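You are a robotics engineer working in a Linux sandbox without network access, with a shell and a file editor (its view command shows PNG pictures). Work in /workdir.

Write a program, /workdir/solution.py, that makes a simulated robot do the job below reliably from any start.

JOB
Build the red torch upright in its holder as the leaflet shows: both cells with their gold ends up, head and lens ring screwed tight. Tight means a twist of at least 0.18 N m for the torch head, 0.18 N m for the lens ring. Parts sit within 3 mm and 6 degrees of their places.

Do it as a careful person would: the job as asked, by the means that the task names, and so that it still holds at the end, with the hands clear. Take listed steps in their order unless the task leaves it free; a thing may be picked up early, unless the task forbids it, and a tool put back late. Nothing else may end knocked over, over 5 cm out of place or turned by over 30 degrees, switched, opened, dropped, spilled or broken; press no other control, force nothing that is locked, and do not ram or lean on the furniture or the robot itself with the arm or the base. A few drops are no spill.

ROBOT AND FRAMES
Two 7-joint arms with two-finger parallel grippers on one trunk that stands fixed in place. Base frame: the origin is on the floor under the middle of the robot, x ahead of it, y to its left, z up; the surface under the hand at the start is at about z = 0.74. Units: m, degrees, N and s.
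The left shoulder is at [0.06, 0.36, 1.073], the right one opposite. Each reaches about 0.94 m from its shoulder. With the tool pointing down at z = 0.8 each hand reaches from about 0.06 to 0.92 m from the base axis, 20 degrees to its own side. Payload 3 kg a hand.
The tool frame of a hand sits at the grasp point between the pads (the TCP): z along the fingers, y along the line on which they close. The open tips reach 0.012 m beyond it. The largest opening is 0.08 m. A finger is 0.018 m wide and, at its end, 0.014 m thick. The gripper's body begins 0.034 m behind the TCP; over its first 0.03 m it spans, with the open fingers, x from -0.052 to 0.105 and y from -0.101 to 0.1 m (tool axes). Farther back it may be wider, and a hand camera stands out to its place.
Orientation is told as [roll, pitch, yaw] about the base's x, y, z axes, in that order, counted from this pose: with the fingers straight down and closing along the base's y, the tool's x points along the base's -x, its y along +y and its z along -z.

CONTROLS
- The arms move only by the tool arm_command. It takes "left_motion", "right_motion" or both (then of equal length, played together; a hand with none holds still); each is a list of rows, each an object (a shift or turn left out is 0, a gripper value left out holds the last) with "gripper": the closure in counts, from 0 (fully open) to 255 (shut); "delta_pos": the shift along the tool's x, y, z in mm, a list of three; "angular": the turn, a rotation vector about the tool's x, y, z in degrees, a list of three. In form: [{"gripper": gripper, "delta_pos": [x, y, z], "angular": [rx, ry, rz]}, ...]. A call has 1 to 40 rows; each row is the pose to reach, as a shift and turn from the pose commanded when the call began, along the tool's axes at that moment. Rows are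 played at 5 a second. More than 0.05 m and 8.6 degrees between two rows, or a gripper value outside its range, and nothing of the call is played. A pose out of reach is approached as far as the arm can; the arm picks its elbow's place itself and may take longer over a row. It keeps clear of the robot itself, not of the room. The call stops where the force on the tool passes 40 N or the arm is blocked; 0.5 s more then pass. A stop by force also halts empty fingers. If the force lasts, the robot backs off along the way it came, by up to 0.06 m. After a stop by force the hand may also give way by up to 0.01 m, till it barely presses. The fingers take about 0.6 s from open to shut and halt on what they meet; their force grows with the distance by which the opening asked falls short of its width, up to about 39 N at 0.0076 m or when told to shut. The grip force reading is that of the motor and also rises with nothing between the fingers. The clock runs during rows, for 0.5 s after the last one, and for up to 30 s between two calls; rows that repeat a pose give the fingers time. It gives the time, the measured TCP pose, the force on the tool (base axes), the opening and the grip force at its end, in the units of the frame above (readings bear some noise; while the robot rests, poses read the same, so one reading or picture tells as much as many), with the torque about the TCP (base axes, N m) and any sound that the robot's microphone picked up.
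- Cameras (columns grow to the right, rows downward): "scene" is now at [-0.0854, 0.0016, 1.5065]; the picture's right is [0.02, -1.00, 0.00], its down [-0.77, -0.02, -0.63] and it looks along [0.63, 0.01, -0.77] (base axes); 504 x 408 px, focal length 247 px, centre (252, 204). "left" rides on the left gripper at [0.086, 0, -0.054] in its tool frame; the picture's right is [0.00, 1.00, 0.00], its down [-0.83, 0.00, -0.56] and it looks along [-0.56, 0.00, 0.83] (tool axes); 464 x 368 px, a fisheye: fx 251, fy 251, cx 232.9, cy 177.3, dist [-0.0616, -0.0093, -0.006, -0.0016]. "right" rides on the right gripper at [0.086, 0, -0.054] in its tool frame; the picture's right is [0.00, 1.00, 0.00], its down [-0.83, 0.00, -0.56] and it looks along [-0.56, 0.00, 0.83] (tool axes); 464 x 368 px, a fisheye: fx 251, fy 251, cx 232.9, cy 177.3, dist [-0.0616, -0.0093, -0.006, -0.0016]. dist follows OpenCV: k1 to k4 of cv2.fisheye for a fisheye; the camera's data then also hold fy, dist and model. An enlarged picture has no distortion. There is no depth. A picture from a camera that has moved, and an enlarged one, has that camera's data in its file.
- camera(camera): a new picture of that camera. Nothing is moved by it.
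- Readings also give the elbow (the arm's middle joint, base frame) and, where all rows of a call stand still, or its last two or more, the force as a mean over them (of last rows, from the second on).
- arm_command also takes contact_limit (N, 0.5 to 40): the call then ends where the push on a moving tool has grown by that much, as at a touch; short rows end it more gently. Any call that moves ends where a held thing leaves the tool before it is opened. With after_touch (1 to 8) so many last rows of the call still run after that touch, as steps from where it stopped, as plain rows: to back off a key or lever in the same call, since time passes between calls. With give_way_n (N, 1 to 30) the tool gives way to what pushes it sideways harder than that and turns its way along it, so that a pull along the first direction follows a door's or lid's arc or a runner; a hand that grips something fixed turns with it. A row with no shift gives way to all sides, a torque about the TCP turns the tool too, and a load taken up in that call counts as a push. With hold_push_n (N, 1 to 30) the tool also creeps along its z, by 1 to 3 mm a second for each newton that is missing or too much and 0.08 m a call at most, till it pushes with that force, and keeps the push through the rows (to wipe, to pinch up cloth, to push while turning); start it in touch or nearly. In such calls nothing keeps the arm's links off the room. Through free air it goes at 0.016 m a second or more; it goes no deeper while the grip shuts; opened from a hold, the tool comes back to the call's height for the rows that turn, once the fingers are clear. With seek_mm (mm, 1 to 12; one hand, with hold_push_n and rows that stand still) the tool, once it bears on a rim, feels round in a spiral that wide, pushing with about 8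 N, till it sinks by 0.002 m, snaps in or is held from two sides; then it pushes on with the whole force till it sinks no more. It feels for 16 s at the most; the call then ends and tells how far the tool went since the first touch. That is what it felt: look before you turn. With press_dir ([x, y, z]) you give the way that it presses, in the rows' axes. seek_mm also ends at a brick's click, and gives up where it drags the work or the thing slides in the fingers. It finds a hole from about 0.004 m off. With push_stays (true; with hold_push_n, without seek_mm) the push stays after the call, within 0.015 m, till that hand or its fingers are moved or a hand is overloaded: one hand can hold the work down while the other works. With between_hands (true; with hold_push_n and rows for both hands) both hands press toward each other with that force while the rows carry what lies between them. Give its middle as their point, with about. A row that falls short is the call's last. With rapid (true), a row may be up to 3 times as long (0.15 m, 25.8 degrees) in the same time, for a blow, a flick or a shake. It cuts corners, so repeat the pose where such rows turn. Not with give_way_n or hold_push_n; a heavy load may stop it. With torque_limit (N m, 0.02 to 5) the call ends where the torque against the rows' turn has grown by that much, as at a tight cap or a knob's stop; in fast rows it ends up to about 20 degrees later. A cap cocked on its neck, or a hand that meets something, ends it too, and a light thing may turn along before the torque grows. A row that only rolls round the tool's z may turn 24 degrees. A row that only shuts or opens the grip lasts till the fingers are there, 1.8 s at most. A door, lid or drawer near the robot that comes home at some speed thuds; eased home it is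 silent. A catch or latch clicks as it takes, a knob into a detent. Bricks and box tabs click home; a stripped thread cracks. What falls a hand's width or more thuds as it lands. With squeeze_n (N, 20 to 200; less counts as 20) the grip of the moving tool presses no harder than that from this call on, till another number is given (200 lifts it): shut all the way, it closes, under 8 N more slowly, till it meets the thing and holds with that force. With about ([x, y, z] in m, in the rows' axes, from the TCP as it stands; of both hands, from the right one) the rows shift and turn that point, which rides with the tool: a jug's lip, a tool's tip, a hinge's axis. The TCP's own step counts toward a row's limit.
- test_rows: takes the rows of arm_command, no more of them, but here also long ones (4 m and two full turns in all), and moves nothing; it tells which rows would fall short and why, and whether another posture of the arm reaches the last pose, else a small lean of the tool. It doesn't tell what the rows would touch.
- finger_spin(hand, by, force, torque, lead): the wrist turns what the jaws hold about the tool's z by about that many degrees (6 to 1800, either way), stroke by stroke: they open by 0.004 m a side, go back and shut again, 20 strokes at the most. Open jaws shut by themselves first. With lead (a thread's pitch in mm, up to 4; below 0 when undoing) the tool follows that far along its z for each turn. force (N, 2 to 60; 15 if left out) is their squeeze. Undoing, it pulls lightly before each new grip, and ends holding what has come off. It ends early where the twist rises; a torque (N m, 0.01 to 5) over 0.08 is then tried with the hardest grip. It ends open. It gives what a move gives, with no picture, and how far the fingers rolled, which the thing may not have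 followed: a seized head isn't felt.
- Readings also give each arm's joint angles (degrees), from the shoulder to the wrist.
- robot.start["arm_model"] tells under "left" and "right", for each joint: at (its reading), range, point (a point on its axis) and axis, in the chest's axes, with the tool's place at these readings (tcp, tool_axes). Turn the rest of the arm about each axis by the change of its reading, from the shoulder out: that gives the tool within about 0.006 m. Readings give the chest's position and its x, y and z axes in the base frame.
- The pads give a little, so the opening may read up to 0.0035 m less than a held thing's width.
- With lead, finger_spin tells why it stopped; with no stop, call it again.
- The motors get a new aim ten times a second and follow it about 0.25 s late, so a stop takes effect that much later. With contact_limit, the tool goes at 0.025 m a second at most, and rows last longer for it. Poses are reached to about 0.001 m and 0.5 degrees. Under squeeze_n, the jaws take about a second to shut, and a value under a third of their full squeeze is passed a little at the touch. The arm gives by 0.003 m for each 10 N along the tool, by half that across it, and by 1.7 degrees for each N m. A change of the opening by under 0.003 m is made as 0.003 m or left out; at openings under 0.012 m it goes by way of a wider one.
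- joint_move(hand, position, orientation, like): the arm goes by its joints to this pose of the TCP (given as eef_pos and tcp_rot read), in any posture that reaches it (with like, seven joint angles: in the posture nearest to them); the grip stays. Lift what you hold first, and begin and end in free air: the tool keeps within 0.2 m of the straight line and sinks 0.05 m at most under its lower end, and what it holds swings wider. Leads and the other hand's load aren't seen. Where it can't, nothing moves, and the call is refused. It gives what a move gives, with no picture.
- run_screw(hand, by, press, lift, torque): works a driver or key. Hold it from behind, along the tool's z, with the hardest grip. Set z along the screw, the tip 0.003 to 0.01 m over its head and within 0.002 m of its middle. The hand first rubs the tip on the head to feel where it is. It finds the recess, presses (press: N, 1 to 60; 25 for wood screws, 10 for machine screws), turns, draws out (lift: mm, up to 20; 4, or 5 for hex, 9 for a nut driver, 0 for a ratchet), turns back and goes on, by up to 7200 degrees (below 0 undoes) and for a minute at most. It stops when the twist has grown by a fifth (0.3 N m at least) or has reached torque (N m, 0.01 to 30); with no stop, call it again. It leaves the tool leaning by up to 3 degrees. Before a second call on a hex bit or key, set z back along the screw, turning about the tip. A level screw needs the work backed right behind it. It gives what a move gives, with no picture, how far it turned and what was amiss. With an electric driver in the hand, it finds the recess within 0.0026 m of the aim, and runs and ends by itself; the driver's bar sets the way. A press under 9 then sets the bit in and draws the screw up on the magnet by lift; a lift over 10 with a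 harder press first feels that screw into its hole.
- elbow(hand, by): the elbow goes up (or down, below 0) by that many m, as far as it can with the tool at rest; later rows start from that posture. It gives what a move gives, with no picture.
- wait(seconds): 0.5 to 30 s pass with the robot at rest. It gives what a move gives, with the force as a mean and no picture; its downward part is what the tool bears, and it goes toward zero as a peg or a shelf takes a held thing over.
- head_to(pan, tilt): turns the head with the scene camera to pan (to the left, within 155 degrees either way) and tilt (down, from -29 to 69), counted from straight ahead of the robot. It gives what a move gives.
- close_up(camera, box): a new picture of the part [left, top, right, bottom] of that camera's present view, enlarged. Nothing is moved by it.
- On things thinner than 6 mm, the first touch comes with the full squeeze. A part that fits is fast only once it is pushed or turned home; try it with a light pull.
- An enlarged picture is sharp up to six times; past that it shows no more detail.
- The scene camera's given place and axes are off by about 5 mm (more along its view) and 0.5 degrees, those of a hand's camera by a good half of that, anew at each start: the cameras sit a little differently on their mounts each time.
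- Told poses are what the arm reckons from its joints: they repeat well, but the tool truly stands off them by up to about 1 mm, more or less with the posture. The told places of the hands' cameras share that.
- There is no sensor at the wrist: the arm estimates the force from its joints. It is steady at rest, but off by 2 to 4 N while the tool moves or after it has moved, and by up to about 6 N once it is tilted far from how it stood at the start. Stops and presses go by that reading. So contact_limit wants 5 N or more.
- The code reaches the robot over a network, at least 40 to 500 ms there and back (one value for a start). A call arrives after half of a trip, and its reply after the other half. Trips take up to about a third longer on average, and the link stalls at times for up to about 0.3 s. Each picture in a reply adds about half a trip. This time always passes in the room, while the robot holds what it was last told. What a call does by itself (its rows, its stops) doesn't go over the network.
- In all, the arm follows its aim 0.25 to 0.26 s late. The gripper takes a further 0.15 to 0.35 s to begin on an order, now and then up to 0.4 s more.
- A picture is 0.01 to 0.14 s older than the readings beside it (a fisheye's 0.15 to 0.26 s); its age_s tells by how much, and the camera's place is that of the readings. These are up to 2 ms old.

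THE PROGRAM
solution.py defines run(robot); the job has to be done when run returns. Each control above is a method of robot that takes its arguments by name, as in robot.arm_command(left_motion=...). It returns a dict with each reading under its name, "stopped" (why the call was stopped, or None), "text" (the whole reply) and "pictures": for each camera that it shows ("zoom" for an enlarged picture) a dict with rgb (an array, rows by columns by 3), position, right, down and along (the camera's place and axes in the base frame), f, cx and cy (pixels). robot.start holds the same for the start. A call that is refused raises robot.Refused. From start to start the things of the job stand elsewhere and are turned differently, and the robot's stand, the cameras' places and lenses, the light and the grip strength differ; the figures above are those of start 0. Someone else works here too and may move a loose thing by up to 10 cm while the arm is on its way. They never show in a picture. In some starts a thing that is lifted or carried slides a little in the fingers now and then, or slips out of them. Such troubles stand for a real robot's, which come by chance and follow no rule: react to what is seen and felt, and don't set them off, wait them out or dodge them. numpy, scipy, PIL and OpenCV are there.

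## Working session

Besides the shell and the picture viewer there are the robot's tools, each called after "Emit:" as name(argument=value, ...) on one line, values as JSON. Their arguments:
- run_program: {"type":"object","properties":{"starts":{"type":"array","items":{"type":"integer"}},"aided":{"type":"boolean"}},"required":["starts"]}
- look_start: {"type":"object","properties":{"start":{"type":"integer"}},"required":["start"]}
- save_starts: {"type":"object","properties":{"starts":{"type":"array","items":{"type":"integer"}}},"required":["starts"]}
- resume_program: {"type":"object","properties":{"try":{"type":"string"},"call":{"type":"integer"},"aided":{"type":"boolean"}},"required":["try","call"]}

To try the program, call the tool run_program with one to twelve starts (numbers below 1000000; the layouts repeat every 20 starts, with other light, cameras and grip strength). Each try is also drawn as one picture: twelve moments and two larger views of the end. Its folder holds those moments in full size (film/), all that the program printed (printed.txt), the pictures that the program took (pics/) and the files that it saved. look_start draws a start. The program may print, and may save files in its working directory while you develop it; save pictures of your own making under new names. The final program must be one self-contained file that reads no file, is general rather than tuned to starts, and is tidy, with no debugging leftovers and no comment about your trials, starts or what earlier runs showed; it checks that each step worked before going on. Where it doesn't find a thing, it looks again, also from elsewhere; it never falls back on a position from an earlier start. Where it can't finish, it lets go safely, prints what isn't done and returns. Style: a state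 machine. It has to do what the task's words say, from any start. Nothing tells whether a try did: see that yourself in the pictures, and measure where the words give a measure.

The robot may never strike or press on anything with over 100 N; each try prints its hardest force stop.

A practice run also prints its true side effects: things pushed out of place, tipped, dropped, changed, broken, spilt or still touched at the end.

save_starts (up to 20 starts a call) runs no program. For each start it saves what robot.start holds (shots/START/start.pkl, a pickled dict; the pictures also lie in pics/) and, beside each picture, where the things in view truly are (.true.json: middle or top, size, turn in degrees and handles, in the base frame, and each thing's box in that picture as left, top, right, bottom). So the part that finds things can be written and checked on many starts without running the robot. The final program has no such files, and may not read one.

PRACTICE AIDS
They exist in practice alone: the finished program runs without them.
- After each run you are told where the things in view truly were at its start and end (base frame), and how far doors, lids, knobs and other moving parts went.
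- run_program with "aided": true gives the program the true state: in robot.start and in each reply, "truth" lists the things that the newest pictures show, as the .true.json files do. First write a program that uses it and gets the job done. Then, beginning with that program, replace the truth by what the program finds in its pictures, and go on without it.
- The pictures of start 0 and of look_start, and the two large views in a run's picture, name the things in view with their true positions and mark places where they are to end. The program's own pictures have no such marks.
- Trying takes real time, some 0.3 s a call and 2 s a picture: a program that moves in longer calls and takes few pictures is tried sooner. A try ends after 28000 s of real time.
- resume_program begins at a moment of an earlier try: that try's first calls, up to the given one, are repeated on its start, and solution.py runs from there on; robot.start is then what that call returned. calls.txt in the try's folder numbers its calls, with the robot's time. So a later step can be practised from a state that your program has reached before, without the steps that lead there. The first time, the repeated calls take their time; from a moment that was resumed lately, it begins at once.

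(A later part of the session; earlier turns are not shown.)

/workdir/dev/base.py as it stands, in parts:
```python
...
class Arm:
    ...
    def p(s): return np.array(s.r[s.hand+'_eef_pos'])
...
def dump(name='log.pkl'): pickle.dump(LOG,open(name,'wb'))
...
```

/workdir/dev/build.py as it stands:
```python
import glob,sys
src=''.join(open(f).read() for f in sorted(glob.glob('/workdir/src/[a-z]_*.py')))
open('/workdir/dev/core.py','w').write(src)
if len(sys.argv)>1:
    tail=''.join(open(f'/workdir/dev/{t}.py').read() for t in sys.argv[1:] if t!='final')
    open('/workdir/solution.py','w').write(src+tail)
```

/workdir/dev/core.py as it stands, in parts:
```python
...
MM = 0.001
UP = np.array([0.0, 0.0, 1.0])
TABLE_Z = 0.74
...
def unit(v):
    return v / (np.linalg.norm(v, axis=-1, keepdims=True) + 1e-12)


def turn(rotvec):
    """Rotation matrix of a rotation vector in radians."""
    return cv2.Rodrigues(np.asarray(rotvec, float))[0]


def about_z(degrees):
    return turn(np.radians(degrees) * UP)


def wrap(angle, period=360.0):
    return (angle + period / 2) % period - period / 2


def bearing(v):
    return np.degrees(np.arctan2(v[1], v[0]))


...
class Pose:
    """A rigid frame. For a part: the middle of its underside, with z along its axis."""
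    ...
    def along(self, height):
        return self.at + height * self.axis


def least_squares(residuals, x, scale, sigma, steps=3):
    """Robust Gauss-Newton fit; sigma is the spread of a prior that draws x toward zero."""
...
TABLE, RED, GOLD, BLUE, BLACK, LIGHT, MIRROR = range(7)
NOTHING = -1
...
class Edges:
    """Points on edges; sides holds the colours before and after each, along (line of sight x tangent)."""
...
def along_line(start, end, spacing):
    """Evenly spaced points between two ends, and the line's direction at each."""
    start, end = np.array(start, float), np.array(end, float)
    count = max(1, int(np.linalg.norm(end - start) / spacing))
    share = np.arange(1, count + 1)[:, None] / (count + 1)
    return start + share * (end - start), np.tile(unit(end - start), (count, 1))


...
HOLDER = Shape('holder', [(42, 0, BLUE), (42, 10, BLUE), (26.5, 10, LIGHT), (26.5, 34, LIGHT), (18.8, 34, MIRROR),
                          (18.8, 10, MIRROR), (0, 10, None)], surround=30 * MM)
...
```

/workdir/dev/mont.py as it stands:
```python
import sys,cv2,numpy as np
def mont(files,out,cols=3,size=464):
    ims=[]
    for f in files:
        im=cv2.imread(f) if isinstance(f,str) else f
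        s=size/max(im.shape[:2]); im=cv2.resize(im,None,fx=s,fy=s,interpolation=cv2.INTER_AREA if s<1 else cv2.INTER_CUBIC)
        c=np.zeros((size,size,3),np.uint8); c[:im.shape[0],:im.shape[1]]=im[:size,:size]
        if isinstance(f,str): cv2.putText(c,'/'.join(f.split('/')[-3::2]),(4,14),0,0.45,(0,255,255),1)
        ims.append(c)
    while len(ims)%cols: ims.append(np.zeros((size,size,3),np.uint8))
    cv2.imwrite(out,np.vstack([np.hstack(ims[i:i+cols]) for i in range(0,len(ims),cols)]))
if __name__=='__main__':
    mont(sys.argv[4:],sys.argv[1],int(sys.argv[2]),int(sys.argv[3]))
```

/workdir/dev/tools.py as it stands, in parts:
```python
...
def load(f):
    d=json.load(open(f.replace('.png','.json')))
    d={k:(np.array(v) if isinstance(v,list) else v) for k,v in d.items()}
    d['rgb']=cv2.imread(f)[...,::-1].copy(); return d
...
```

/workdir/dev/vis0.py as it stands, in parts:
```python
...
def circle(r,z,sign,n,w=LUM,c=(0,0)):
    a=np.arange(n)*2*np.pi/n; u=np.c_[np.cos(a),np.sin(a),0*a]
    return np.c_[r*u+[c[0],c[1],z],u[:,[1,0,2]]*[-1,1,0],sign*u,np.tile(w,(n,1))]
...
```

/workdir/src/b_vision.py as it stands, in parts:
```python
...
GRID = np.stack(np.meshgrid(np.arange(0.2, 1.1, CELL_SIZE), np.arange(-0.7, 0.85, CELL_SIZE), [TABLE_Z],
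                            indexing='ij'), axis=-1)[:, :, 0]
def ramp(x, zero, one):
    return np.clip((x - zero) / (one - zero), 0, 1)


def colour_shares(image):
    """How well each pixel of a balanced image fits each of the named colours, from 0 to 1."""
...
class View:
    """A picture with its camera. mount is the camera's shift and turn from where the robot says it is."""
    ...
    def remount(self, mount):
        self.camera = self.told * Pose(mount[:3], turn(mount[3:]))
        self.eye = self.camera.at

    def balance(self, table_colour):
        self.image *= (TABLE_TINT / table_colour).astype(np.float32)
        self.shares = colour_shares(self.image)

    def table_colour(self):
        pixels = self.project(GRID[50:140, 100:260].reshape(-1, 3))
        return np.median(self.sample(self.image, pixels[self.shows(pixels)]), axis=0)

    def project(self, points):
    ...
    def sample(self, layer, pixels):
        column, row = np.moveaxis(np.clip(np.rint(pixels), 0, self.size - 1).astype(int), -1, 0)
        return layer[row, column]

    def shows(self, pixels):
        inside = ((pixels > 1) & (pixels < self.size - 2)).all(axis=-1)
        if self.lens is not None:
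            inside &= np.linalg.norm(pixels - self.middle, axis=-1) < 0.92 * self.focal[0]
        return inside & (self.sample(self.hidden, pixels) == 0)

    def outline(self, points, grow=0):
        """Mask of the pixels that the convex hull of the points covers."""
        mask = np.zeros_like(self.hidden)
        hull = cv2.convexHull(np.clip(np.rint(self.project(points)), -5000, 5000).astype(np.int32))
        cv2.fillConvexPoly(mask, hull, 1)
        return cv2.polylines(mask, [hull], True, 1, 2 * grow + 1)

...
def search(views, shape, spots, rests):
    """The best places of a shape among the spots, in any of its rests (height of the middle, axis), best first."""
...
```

```bash
cd /workdir && cat >> src/b_vision.py <<'E'


def find_edges(view, edges, pose, reach):
    """Looks up to reach pixels across each edge point; gives the pixels, the normals and which were found."""
    points, tangents = pose(edges.points), edges.tangents @ pose.axes.T
    pixels = view.project(points)
    normals = unit(view.project(points + 0.1 * MM * unit(np.cross(points - view.eye, tangents))) - pixels)
    offsets = np.arange(-np.ceil(reach) - 3, np.ceil(reach) + 3.1, 0.5)
    line = (pixels[:, None] + offsets[:, None] * normals[:, None]).astype(np.float32)
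    colours = cv2.remap(view.image, line[..., 0], line[..., 1], cv2.INTER_LINEAR, borderMode=cv2.BORDER_REPLICATE)
    cues = colour_shares(colours)
    cues[..., LIGHT] = 2 * colours.min(axis=-1)
    cues[..., BLACK] = -np.log(colours.max(axis=-1) + 0.05)
    rise = cues[:, 10:] - cues[:, :-10]
    rows = np.arange(len(points))
    known = edges.sides != NOTHING
    likely = sum(known[:, i, None] * ramp(sign * rise[rows, :, edges.sides[:, i]], 0.05, 0.4)
                 for i, sign in enumerate((-1, 1))) / known.sum(1)[:, None]
    slope = np.linalg.norm(colours[:, 6:-2] - colours[:, 2:-6], axis=-1)
    before, here, after = slope[:, :-2], slope[:, 1:-1], slope[:, 2:]
    offsets = offsets[5:-5]
    merit = (here >= before) & (here > after) & (here > 0.06) & (likely > 0.3)
    merit = merit * likely * np.sqrt(here) * np.exp(-0.5 * (offsets / reach) ** 2)
    best = rows, merit.argmax(1)
    bend = np.minimum(before[best] - 2 * here[best] + after[best], -1e-6)
    offset = offsets[best[1]] + 0.5 * np.clip(0.5 * (before[best] - after[best]) / bend, -1, 1)
    return pixels + offset[:, None] * normals, normals, (merit[best] > 0) & view.shows(pixels)


def fit_pose(view, edges_from, pose, frame, sigma, reaches=(3.0, 1.5, 0.8, 0.5)):
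    """Moves a pose onto the edges in the picture, by shifts and turns in frame with the given spreads.

    Gives the new pose and the share of its edge points in view that lie on an edge.
    """
    start = frame.inverse() * pose
    per_mm = view.focal[0] * MM / np.linalg.norm(pose.at - view.eye)

    def moved(x):
        return frame * Pose(x[:3], turn(x[3:])) * start

    def misses(x):
        return ((view.project(moved(x)(edges.points)) - pixels) * normals).sum(1)[found]

    x = np.zeros(6)
    for reach in reaches:
        edges = edges_from(moved(x).inverse()(view.eye))
        pixels, normals, found = find_edges(view, edges, moved(x), max(reach * per_mm, 2))
        x = least_squares(misses, x, max(0.4 * reach * per_mm, 1), sigma)
    in_view = view.shows(view.project(moved(x)(edges.points))).sum()
    return moved(x), (np.abs(misses(x)) < max(0.5 * per_mm, 1.2)).sum() / max(in_view, 50)


def holder_edges(eye):
    """The top faces of the holder's six walls and its two bolts. Two of the walls face along x."""
    inner, top, lip, outer, half = 17.8 * MM, 34 * MM, 32 * MM, 26.1 * MM, 11.6 * MM
    wall = [([outer, -half, top], [outer, half, top]), ([inner, 0.577 * inner, lip], [inner, -0.577 * inner, lip]),
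            ([outer, half, top], [21 * MM, half, top]), ([21 * MM, -half, top], [outer, -half, top])]
    lines = [along_line(about_z(a) @ start, about_z(a) @ end, 1.5 * MM) for a in range(0, 360, 60)
             for start, end in wall]
    a = np.linspace(0, 2 * np.pi, 20, endpoint=False)
    for y in (-57 * MM, 57 * MM):
        lines.append((np.c_[4.6 * MM * np.cos(a), y + 4.6 * MM * np.sin(a), 0 * a + 6 * MM],
                      np.c_[-np.sin(a), np.cos(a), 0 * a]))
    points, tangents = (np.vstack(part) for part in zip(*lines))
    return Edges(points, tangents, np.tile([NOTHING, LIGHT], (len(points), 1)))


def rough_holder(view, guess, yaws):
    """The place and turn near the guess at which the holder's edges have the most contrast."""
    edges, brightness = holder_edges(None), view.image.min(axis=-1)
    inward = 0.8 * MM * np.cross(UP, edges.tangents)
    steps = np.arange(-14, 14.1, 1.0) * MM
    shifts = np.array([[[x, y, 0]] for x in steps for y in steps])
    best = (-np.inf, guess)
    for yaw in yaws:
        pose = Pose(guess.at, about_z(yaw))
        inside, outside = (view.sample(brightness, view.project(pose(edges.points + s * inward) + shifts))
                           for s in (1, -1))
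        contrast = np.clip(inside - outside, -0.3, 0.4).mean(1)
        if contrast.max() > best[0]:
            best = (contrast.max(), Pose(guess.at + shifts[contrast.argmax(), 0], pose.axes))
    return best[1]


def calibrate(views, guess):
    """The camera's mount and the holder's pose from several views of the holder, and how well they agree."""
    edges, sightings, yaws = holder_edges(None), [], np.arange(-90, 90, 6)
    for view in views:
        pose = rough_holder(view, guess, yaws)
        sigma = np.array([5 * MM] * 3 + [0.01, 0.01, 0.1])
        pose, share = fit_pose(view, holder_edges, pose, pose, sigma, (1.5, 1.0, 0.6))
        if share > 0.45:
            sightings.append((view, *find_edges(view, edges, pose, 2.5)))
            guess, yaws = Pose(np.r_[pose.at[:2], TABLE_Z], about_z(bearing(pose.axes[:, 0]))), [bearing(pose.axes[:, 0])]
    if len(sightings) < 3:
        return None

    def holder(x):
        return guess * Pose(x[6:9], turn(x[9] * UP))

    def misses(x):
        result = []
        for view, pixels, normals, found in sightings:
            view.remount(x[:6])
            result.append(((view.project(holder(x)(edges.points)) - pixels) * normals).sum(1)[found])
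        return np.concatenate(result)

    x = np.zeros(10)
    sigma = np.array([2 * MM] * 3 + [0.004] * 3 + [0.02, 0.02, 0.1 * MM, 0.1])
    for scale in (60, 15, 5, 2, 1):
        x = least_squares(misses, x, scale, sigma)
    return x[:6], holder(x), np.median(np.abs(misses(x)))
E
cat > src/c_arm.py <<'E'


# ---------------------------------------------------------------------------------------------
# The arms
# ---------------------------------------------------------------------------------------------

FINGERS_DOWN = np.diag([-1.0, 1.0, -1.0])
FULL_GAP = 0.08
CAMERA_TILT = np.radians(34.25)
CAMERA = Pose(np.array([0.086, 0.0, -0.054]), turn([0, -CAMERA_TILT, 0]) @ about_z(90))


@dataclass
class Stance:
    """A tool pose whose fingers close along a level line. The yaw is not wrapped, since the wrist has ends."""
    at: np.ndarray
    yaw: float = 0.0
    tilt: float = 0.0

    @property
    def pose(self):
        return Pose(np.array(self.at), about_z(self.yaw) @ turn([0, np.radians(self.tilt), 0]) @ FINGERS_DOWN)

    def shifted(self, shift):
        return Stance(self.at + shift, self.yaw, self.tilt)

    def at_height(self, z):
        return Stance(np.r_[self.at[:2], z], self.yaw, self.tilt)

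    def toward(self, other, step=0.045, turn_step=8.0):
        """Evenly spaced stances up to and with the other one."""
        way, yaw, tilt = other.at - self.at, other.yaw - self.yaw, other.tilt - self.tilt
        count = int(max(np.linalg.norm(way) / step, np.hypot(yaw, tilt) / turn_step)) + 1
        return [Stance(self.at + way * s, self.yaw + yaw * s, self.tilt + tilt * s)
                for s in np.arange(1, count + 1) / count]


class Arm:
    """One arm with its gripper and camera. Its places are those in which its camera's pictures agree."""

    def __init__(self, robot, hand):
        self.robot, self.hand = robot, hand
        self.side = 1 if hand == 'left' else -1
        self.reply = robot.start
        self.shoulder = np.array(robot.start['chest position']) + robot.start['arm_model'][hand]['point'][0]
        self.offset = np.zeros(3)
        self.mount = np.zeros(6)
        self.table_colour = None
        self.holder = None
        self.lens = robot.start['pictures'][hand]

    def reading(self, name):
        return self.reply[f'{self.hand}_{name}']

    @property
    def gap(self):
        return self.reading('finger_gap')

    @property
    def tool(self):
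        turned = Rotation.from_euler('xyz', self.reading('tcp_rot'), degrees=True).as_matrix()
        return Pose(self.reading('eef_pos') + self.offset, turned @ FINGERS_DOWN)

    @property
    def stance(self):
        tool = self.tool
        yaw = bearing(tool.axes[:, 1]) - 90
        by_wrist = bearing(tool.at - self.shoulder) + self.side * self.reading('joint angles')[6]
        fingers = about_z(-yaw) @ tool.axis
        return Stance(tool.at, by_wrist + wrap(yaw - by_wrist), np.degrees(np.arctan2(-fingers[0], -fingers[2])))

    def spare_reach(self, stance):
        """How much farther the arm could stretch in this stance; below 0 where it can't take it."""
        wrist_turn = self.side * (stance.yaw - bearing(stance.at - self.shoulder))
        if not -190 < wrist_turn < 100:
            return -1.0
        axis = stance.pose.axis
        way = stance.at - 0.2068 * axis - self.shoulder
        lengthwise = way @ axis
        return 0.695 - np.hypot(lengthwise, np.linalg.norm(way - lengthwise * axis) - 0.088)

    def rows(self, path):
        inverse = self.tool.inverse()
        steps = [inverse * stance.pose for stance in path]
        return [{'delta_pos': (step.at / MM).tolist(),
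                 'angular': Rotation.from_matrix(step.axes).as_rotvec(degrees=True).tolist()} for step in steps]

    def command(self, rows, **options):
        self.reply = self.robot.arm_command(**{f'{self.hand}_motion': rows}, **options)
        return self.reply['stopped']

    def follow(self, path, gap=None, **options):
        """Plays a list of closely spaced stances; gives the reason if it was stopped."""
        while path:
            yaw = self.stance.yaw
            count = next((i for i, s in enumerate(path) if i == 40 or abs(s.yaw - yaw) > 160), len(path))
            rows, path = self.rows(path[:count]), path[count:]
            if gap is not None:
                rows[0]['gripper'] = counts(gap)
            if self.command(rows, **options):
                return self.reply['stopped']
        return None

    def move(self, goal, step=0.045, **options):
        return self.follow(self.stance.toward(goal, step), **options)

    def grip(self, gap, **options):
        return self.command([{'gripper': counts(gap)}], **options)

    def view(self, picture, reply):
        view = View(picture, self.mount)
        self.reply = reply
        self.offset = (view.told * CAMERA.inverse()).at - self.reading('eef_pos')
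        view.tool = self.tool
        for sign in (-1, 1):
            for block in finger_blocks(self.gap):
                view.hidden |= view.outline(view.tool(block * [1, sign, 1]), 3)
        view.hidden |= view.outline(view.tool(box((-0.03, 0.025), (-0.11, 0.11), (-0.036, -0.034))), 3)
        if self.table_colour is None:
            self.table_colour = view.table_colour()
        view.balance(self.table_colour)
        return view

    def look(self):
        reply = self.robot.camera(camera=self.hand)
        return self.view(reply['pictures'][self.hand], reply)

    def zoom(self, points, margin):
        """An enlarged picture that takes in the points with that margin around them."""
        wide = View(self.lens)
        wide.told = self.tool * CAMERA
        wide.remount(self.mount)
        points = np.atleast_2d(points)
        pixels = wide.project(points)
        spread = (wide.focal[0] * margin / np.linalg.norm(points - wide.eye, axis=1))[:, None]
        low, high = (pixels - spread).min(0), (pixels + spread).max(0)
        half = np.clip((high - low).max() / 2, 30, 170)
        middle = np.clip((low + high) / 2, half, wide.size - half)
        reply = self.robot.close_up(camera=self.hand, box=[int(v) for v in (*(middle - half), *(middle + half))])
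        return self.view(reply['pictures']['zoom'], reply)


def counts(gap):
    return int(round(255 * np.clip(1 - gap / FULL_GAP, 0, 1)))


def box(xs, ys, zs, spacing=np.inf):
    """A lattice of points that fills a box; its corners alone if no spacing is given."""
    lines = [np.linspace(low, high, 2 + int((high - low) / spacing)) for low, high in (xs, ys, zs)]
    return np.stack(np.meshgrid(*lines), axis=-1).reshape(-1, 3)


def finger_blocks(gap, spacing=np.inf):
    """The pad and the shank of the finger on the tool's +y side."""
    inner = gap / 2
    return [box((-0.010, 0.010), (inner, inner + 0.014), (-0.008, 0.012), spacing),
            box((-0.011, 0.011), (inner + 0.006, inner + 0.021), (-0.018, -0.006), spacing),
            box((-0.012, 0.012), (inner + 0.010, inner + 0.028), (-0.034, -0.016), spacing)]
E
cat > dev/x_survey.py <<'E'


import pickle
LOG=[]
def _wrap():
    old=Arm.view
    def view(self,picture,reply):
        v=old(self,picture,reply)
        LOG.append(dict(hand=self.hand,pic=picture,reply={k:x for k,x in reply.items() if k not in('pictures','arm_model')}))
        return v
    Arm.view=view
_wrap()
def run(robot):
    arms=[Arm(robot,h) for h in('left','right')]
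    views=[a.view(robot.start['pictures'][a.hand],robot.start) for a in arms]
    goals=[Stance(np.array([0.64,0.2*a.side,1.10]),-90*a.side,12) for a in arms]
    paths=[a.stance.toward(g) for a,g in zip(arms,goals)]
    n=max(map(len,paths))
    r=robot.arm_command(**{a.hand+'_motion':a.rows(p+[p[-1]]*(n-len(p))) for a,p in zip(arms,paths)})
    print(r['stopped'],r['time'])
    views+=[a.look() for a in arms]
    spots=GRID[30:180,75:300].reshape(-1,3)
    f,H=search(views,HOLDER,spots,[(HOLDER.height/2,UP)])[0]; print(f,H.at)
    L,R=arms
    R.move(Stance(np.array([0.45,-0.38,1.10]),0,0))
    for a in arms:
        Z=[]
        b=bearing(H.at-a.shoulder)
        for z,yaw in ((1.04,-80*a.side),(0.94,-80*a.side),(0.94,0),(0.94,70*a.side)):
            g=Stance(np.r_[H.at[:2],z],b+yaw)
            while a.spare_reach(g)<0.01: g=g.shifted(0.01*unit((a.shoulder-g.at)*[1,1,0]))
            a.move(g); Z.append(a.zoom(H.along(0.02),0.065))
        c=calibrate(Z,H)
        print(a.hand,a.reply['time'],c and (np.round(c[0][:3]*1e3,2),np.degrees(c[0][3:]).round(2),c[1].at.round(4),round(bearing(c[1].axes[:,0]),2),round(c[2],2)))
        if a is R:
            for g in (Stance(np.array([0.7,0,1.0]),40),Stance(np.array([0.9,0.2,1.0]),40)):
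                t=robot.test_rows(right_motion=a.rows([g])); print({k:v for k,v in t.items() if k!='pictures'})
        a.move(a.stance.at_height(1.08)); 
        if a is L: a.move(Stance(np.array([0.45,0.36,1.10]),0,0))
    pickle.dump(LOG,open('log.pkl','wb'))
E
python3 dev/build.py x_survey && cat > /tmp/a.py <<'E'
import sys; sys.path.insert(0,'/workdir/dev')
from core import *
import pickle
from mont import mont
class Rb: pass
ims=[]
for s in (0,8,11):
    r=Rb(); r.start=pickle.load(open(f'shots/{s}/start.pkl','rb'))
    if s==0: print(list(r.start))
    for h in('left','right'):
        a=Arm(r,h); v=a.view(r.start['pictures'][h],r.start)
        print(a.offset,a.shoulder,a.stance,np.abs((a.tool*CAMERA).axes-v.told.axes).max())
        im=np.clip(v.image*130,0,255).astype(np.uint8)[...,::-1].copy(); im[cv2.Canny(v.hidden*255,50,100)>0]=(0,0,255); ims.append(im)
mont(ims,'view/a.png',3,464)
L=pickle.load(open('runs/005_start8/log.pkl','rb'))
for h in('right','left'):
    V=[View(z) for z in L if z['hand']==h]
    for v in V: v.balance(np.array([112,126,106.]))
    import time; t=time.time()
    c=calibrate(V,Pose(np.array([.672,-.065,.74]))); print(len(V),np.round(c[0][:3]*1e3,2),np.degrees(c[0][3:]).round(2),c[1].at.round(4),round(bearing(c[1].axes[:,0]),2),round(c[2],2),time.time()-t)
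E
python3 /tmp/a.py
```

```text
['stopped', 'text', 'time', 'left_eef_pos', 'left_tcp_rot', 'left_ft_force', 'left_ft_torque', 'left_finger_gap', 'left_grasp_force', 'left_joint angles', 'left_elbow', 'right_eef_pos', 'right_tcp_rot', 'right_ft_force', 'right_ft_torque', 'right_finger_gap', 'right_grasp_force', 'right_joint angles', 'right_elbow', 'chest position', 'chest axes', 'head pan, tilt', 'pictures', 'arm_model']
[-0.00101526  0.00031694 -0.0004648 ] [0.0601 0.3603 1.073 ] Stance(at=array([0.53108474, 0.33641694, 1.0053352 ]), yaw=np.float64(-1.3322676295501878e-14), tilt=np.float64(-0.1)) 0.0004779627083739561
[ 0.00071143 -0.00037709  0.00091821] [ 0.0601 -0.3597  1.073 ] Stance(at=array([ 0.52911143, -0.10427709,  1.05591821]), yaw=np.float64(-1.4210854715202004e-14), tilt=np.float64(-0.0)) 0.0006192024801567402
[-0.00035898  0.00076887 -0.00049381] [0.0599 0.36   1.073 ] Stance(at=array([0.63374102, 0.25436887, 0.99880619]), yaw=np.float64(1.2434497875801753e-14), tilt=np.float64(-0.0)) 0.001359384512129236
[-0.00034397 -0.00126236  0.00073007] [ 0.0599 -0.36    1.073 ] Stance(at=array([ 0.49335603, -0.33456236,  1.07733007]), yaw=np.float64(-1.0658141036401503e-14), tilt=np.float64(-0.0)) 0.0009346241255263396
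[ 5.30111034e-05  1.16719005e-03 -9.74720228e-04] [0.0598 0.36   1.0732] Stance(at=array([0.64035301, 0.11876719, 1.07402528]), yaw=np.float64(-0.09999999999999432), tilt=np.float64(-0.0)) 0.002368816429623663
[-0.00049228 -0.00139471  0.00079734] [ 0.0598 -0.36    1.0732] Stance(at=array([ 0.44680772, -0.37129471,  1.05419734]), yaw=np.float64(0.09982546698619421), tilt=np.float64(0.1000003046169558)) 0.0023534897261213695Traceback (most recent call last):
  File "/tmp/a.py", line 20, in <module>
    c=calibrate(V,Pose(np.array([.672,-.065,.74]))); print(len(V),np.round(c[0][:3]*1e3,2),np.degrees(c[0][3:]).round(2),c[1].at.round(4),round(bearing(c[1].axes[:,0]),2),round(c[2],2),time.time()-t)
                                                                           ~^^^
TypeError: 'NoneType' object is not subscriptable
```

View /workdir/view/a.png

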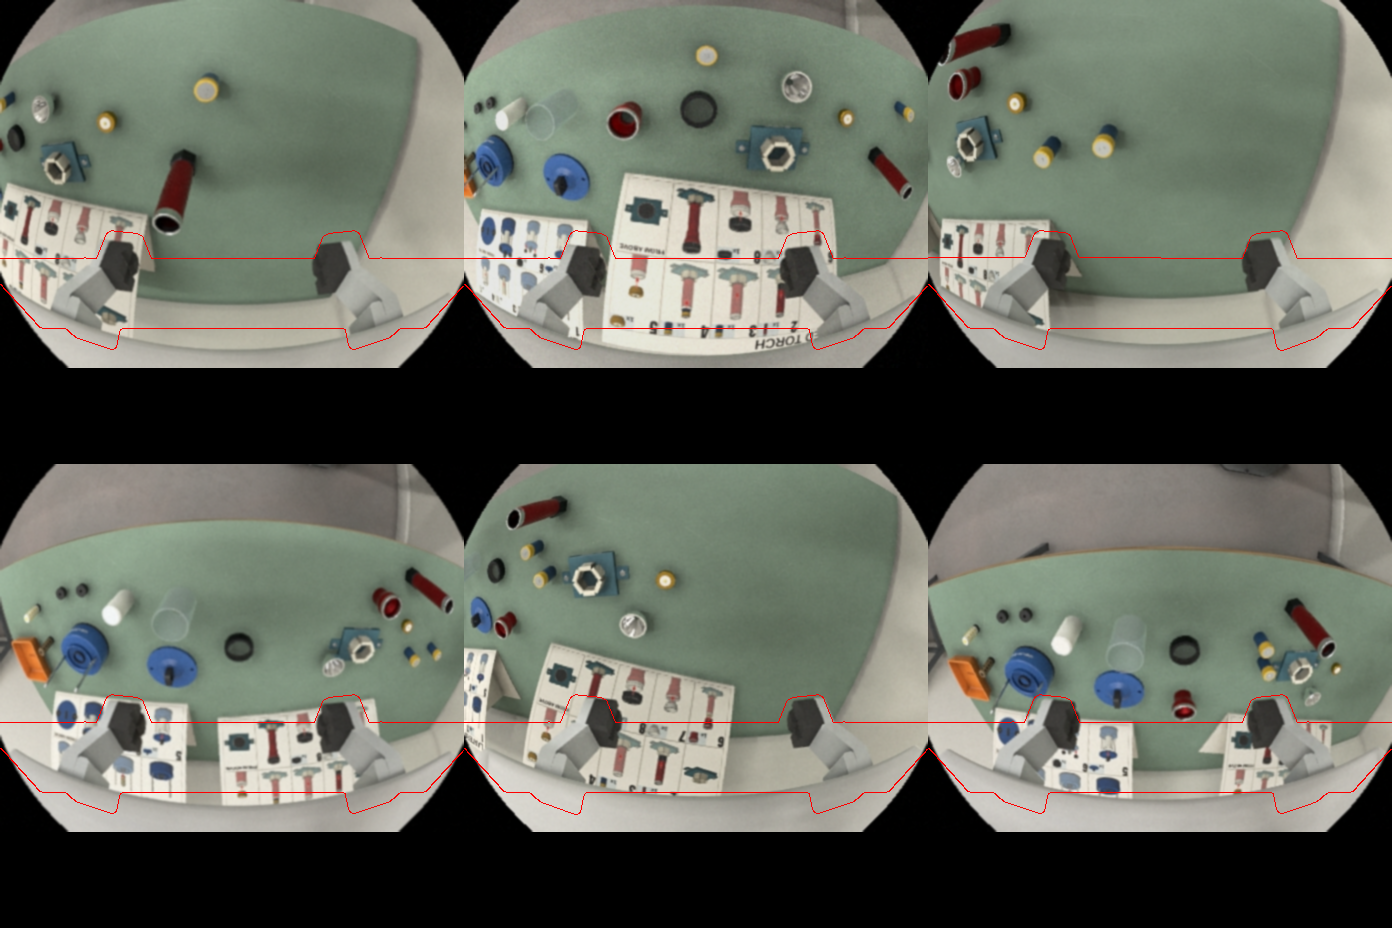

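```bash
cd /workdir && python3 - <<'E'
s=open('src/c_arm.py').read()
s=s.replace("""        for sign in (-1, 1):
            for block in finger_blocks(self.gap):
                view.hidden |= view.outline(view.tool(block * [1, sign, 1]), 3)
        view.hidden |= view.outline(view.tool(box((-0.03, 0.025), (-0.11, 0.11), (-0.036, -0.034))), 3)
""","""        body = [box((0.02, 0.024), (y, y + 0.02), (-0.08, -0.034)) for y in np.arange(0, 0.11, 0.02)]
        for block in finger_blocks(self.gap) + body:
            for sign in (-1, 1):
                view.hidden |= view.outline(view.tool(block * [1, sign, 1]), 3)
""")
open('src/c_arm.py','w').write(s)
E
python3 dev/build.py x_survey; cat > dev/dv.py <<'E'
import sys; sys.path.insert(0,'/workdir/dev')
from core import *
import core,pickle,time,glob,json
from mont import mont
np.set_printoptions(precision=4,suppress=True,linewidth=200)
def show(v,edges=None,pose=None,reach=3,s=2,text=''):
    im=cv2.resize(np.clip(v.image*130,0,255).astype(np.uint8)[...,::-1],None,fx=s,fy=s,interpolation=cv2.INTER_CUBIC)
    im[cv2.resize(cv2.Canny(v.hidden*255,50,100),None,fx=s,fy=s,interpolation=cv2.INTER_NEAREST)>0]=(255,128,0)
    if edges is not None:
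        q,n,ok=find_edges(v,edges,pose,reach)
        for p,qq,o in zip(v.project(pose(edges.points)),q,ok):
            cv2.circle(im,tuple(int(x) for x in np.clip((p+.5)*s*4,-1e5,1e5)),6,(0,255,0) if o else (255,0,255),-1,cv2.LINE_AA,2)
    cv2.putText(im,text,(6,26),0,0.9,(0,255,255),2)
    return im
E
cat > /tmp/a.py <<'E'
import sys; sys.path.insert(0,'/workdir/dev')
from dv import *
L=pickle.load(open('runs/005_start8/log.pkl','rb'));ims=[]
for h in('right','left'):
    V=[View(z) for z in L if z['hand']==h]
    for v in V[:3]:
        v.balance(np.array([112,126,106.]))
        p=rough_holder(v,Pose(np.array([.672,-.065,.74])),np.arange(-90,90,6)); print(p.at,bearing(p.axes[:,0]))
        p2,q=fit_pose(v,holder_edges,p,p,np.array([5*MM]*3+[.01,.01,.1]),(1.5,1,.6)); print(p2.at,q)
        ims.append(show(v,holder_edges(None),p2))
mont(ims,'view/a.png',3,500)
E
python3 /tmp/a.py
```

```text
[ 0.68  -0.072  0.74 ] 0.0
[ 0.6811 -0.0726  0.7426] 0.01639344262295082
[ 0.68  -0.073  0.74 ] 0.0
[ 0.6782 -0.0727  0.7409] 0.01639344262295082
[ 0.681 -0.073  0.74 ] 0.0
[ 0.6828 -0.0732  0.7416] 0.036885245901639344
[ 0.678 -0.072  0.74 ] 0.0
[ 0.6784 -0.0717  0.7402] 0.00819672131147541
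[ 0.682 -0.072  0.74 ] 0.0
[ 0.682 -0.072  0.74 ] 0.0
[ 0.682 -0.072  0.74 ] 0.0
[ 0.6838 -0.0726  0.7426] 0.028688524590163935
```

View /workdir/view/a.png

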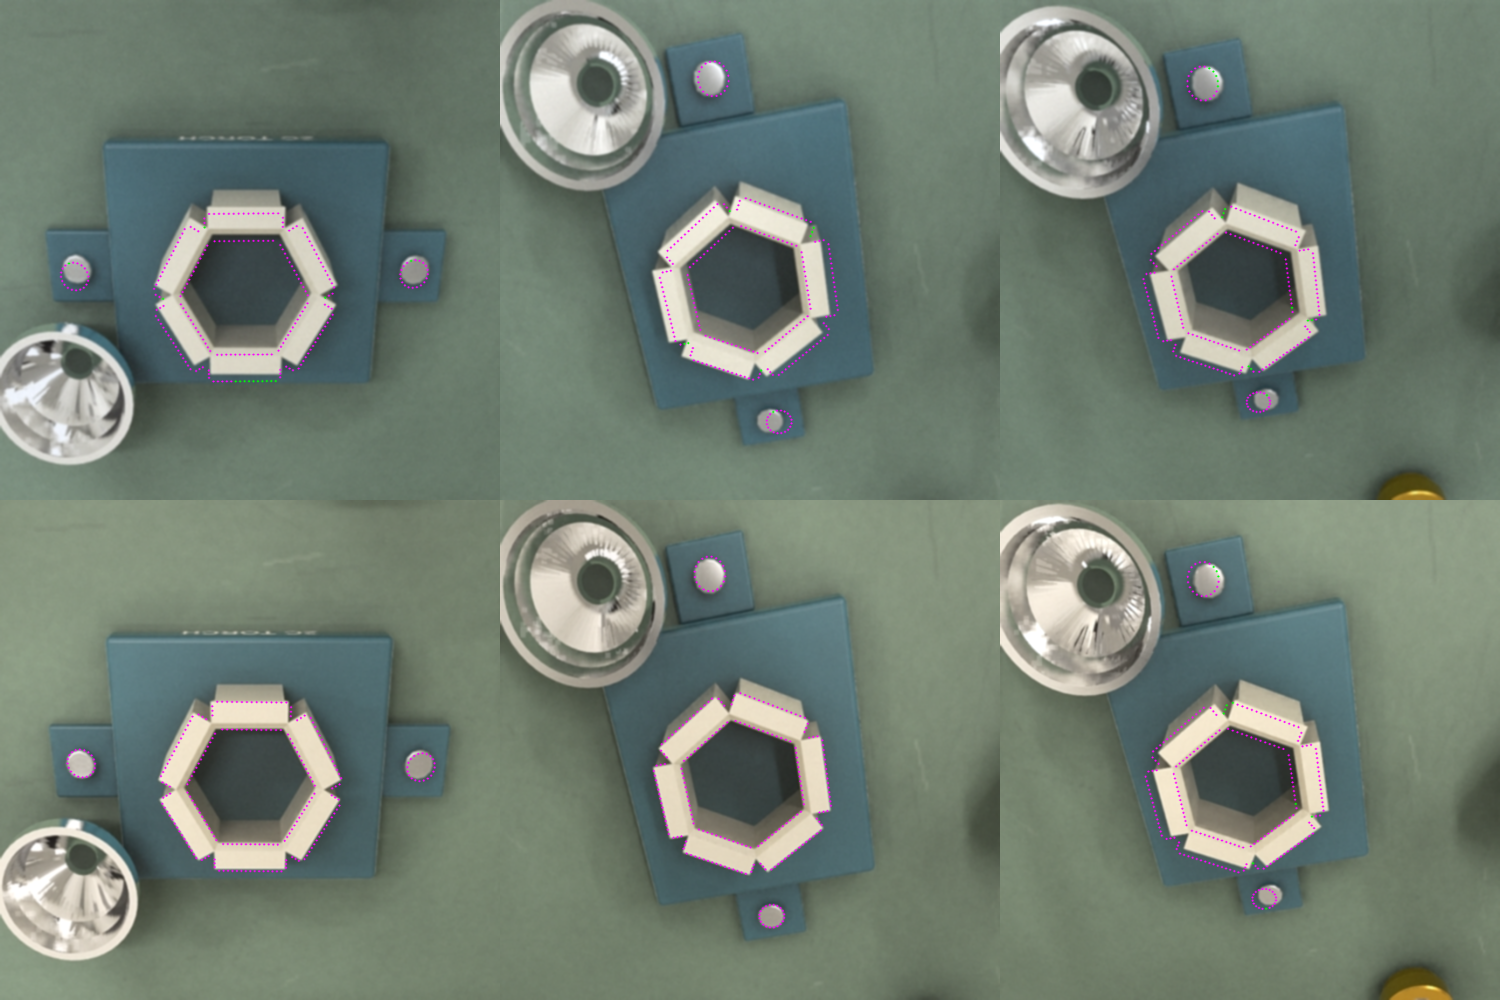

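```bash
cd /workdir && sed -i 's/np.tile(\[NOTHING, LIGHT\]/np.tile([LIGHT, NOTHING]/' src/b_vision.py && python3 dev/build.py x_survey && cat >> /tmp/a.py <<'E'
for h in('right','left'):
    V=[View(z) for z in L if z['hand']==h]
    for v in V: v.balance(np.array([112,126,106.]))
    t=time.time()
    c=calibrate(V,Pose(np.array([.672,-.065,.74]))); print(len(V),np.round(c[0][:3]*1e3,2),np.degrees(c[0][3:]).round(2),c[1].at.round(4),round(bearing(c[1].axes[:,0]),2),round(c[2],2),time.time()-t)
E
python3 /tmp/a.py
```

```text
[ 0.68  -0.072  0.74 ] 0.0
[ 0.68   -0.072   0.7395] 0.9918032786885246
[ 0.68  -0.073  0.74 ] 0.0
[ 0.6805 -0.0726  0.7386] 1.0
[ 0.681 -0.073  0.74 ] 0.0
[ 0.6807 -0.0725  0.7393] 1.0
[ 0.678 -0.072  0.74 ] 0.0
[ 0.6788 -0.0721  0.738 ] 0.9918032786885246
[ 0.682 -0.072  0.74 ] 0.0
[ 0.6823 -0.0711  0.7381] 1.0
[ 0.682 -0.072  0.74 ] 0.0
[ 0.6821 -0.0711  0.738 ] 1.0
12 [ 0.7   1.45 -0.8 ] [ 0.01 -0.05 -0.08] [ 0.6804 -0.0718  0.7403] 0.01 0.3 1.0746562480926514
12 [ 1.94  1.93 -0.52] [0.01 0.12 0.02] [ 0.6799 -0.0695  0.7398] 0.06 0.21 1.0825695991516113
```

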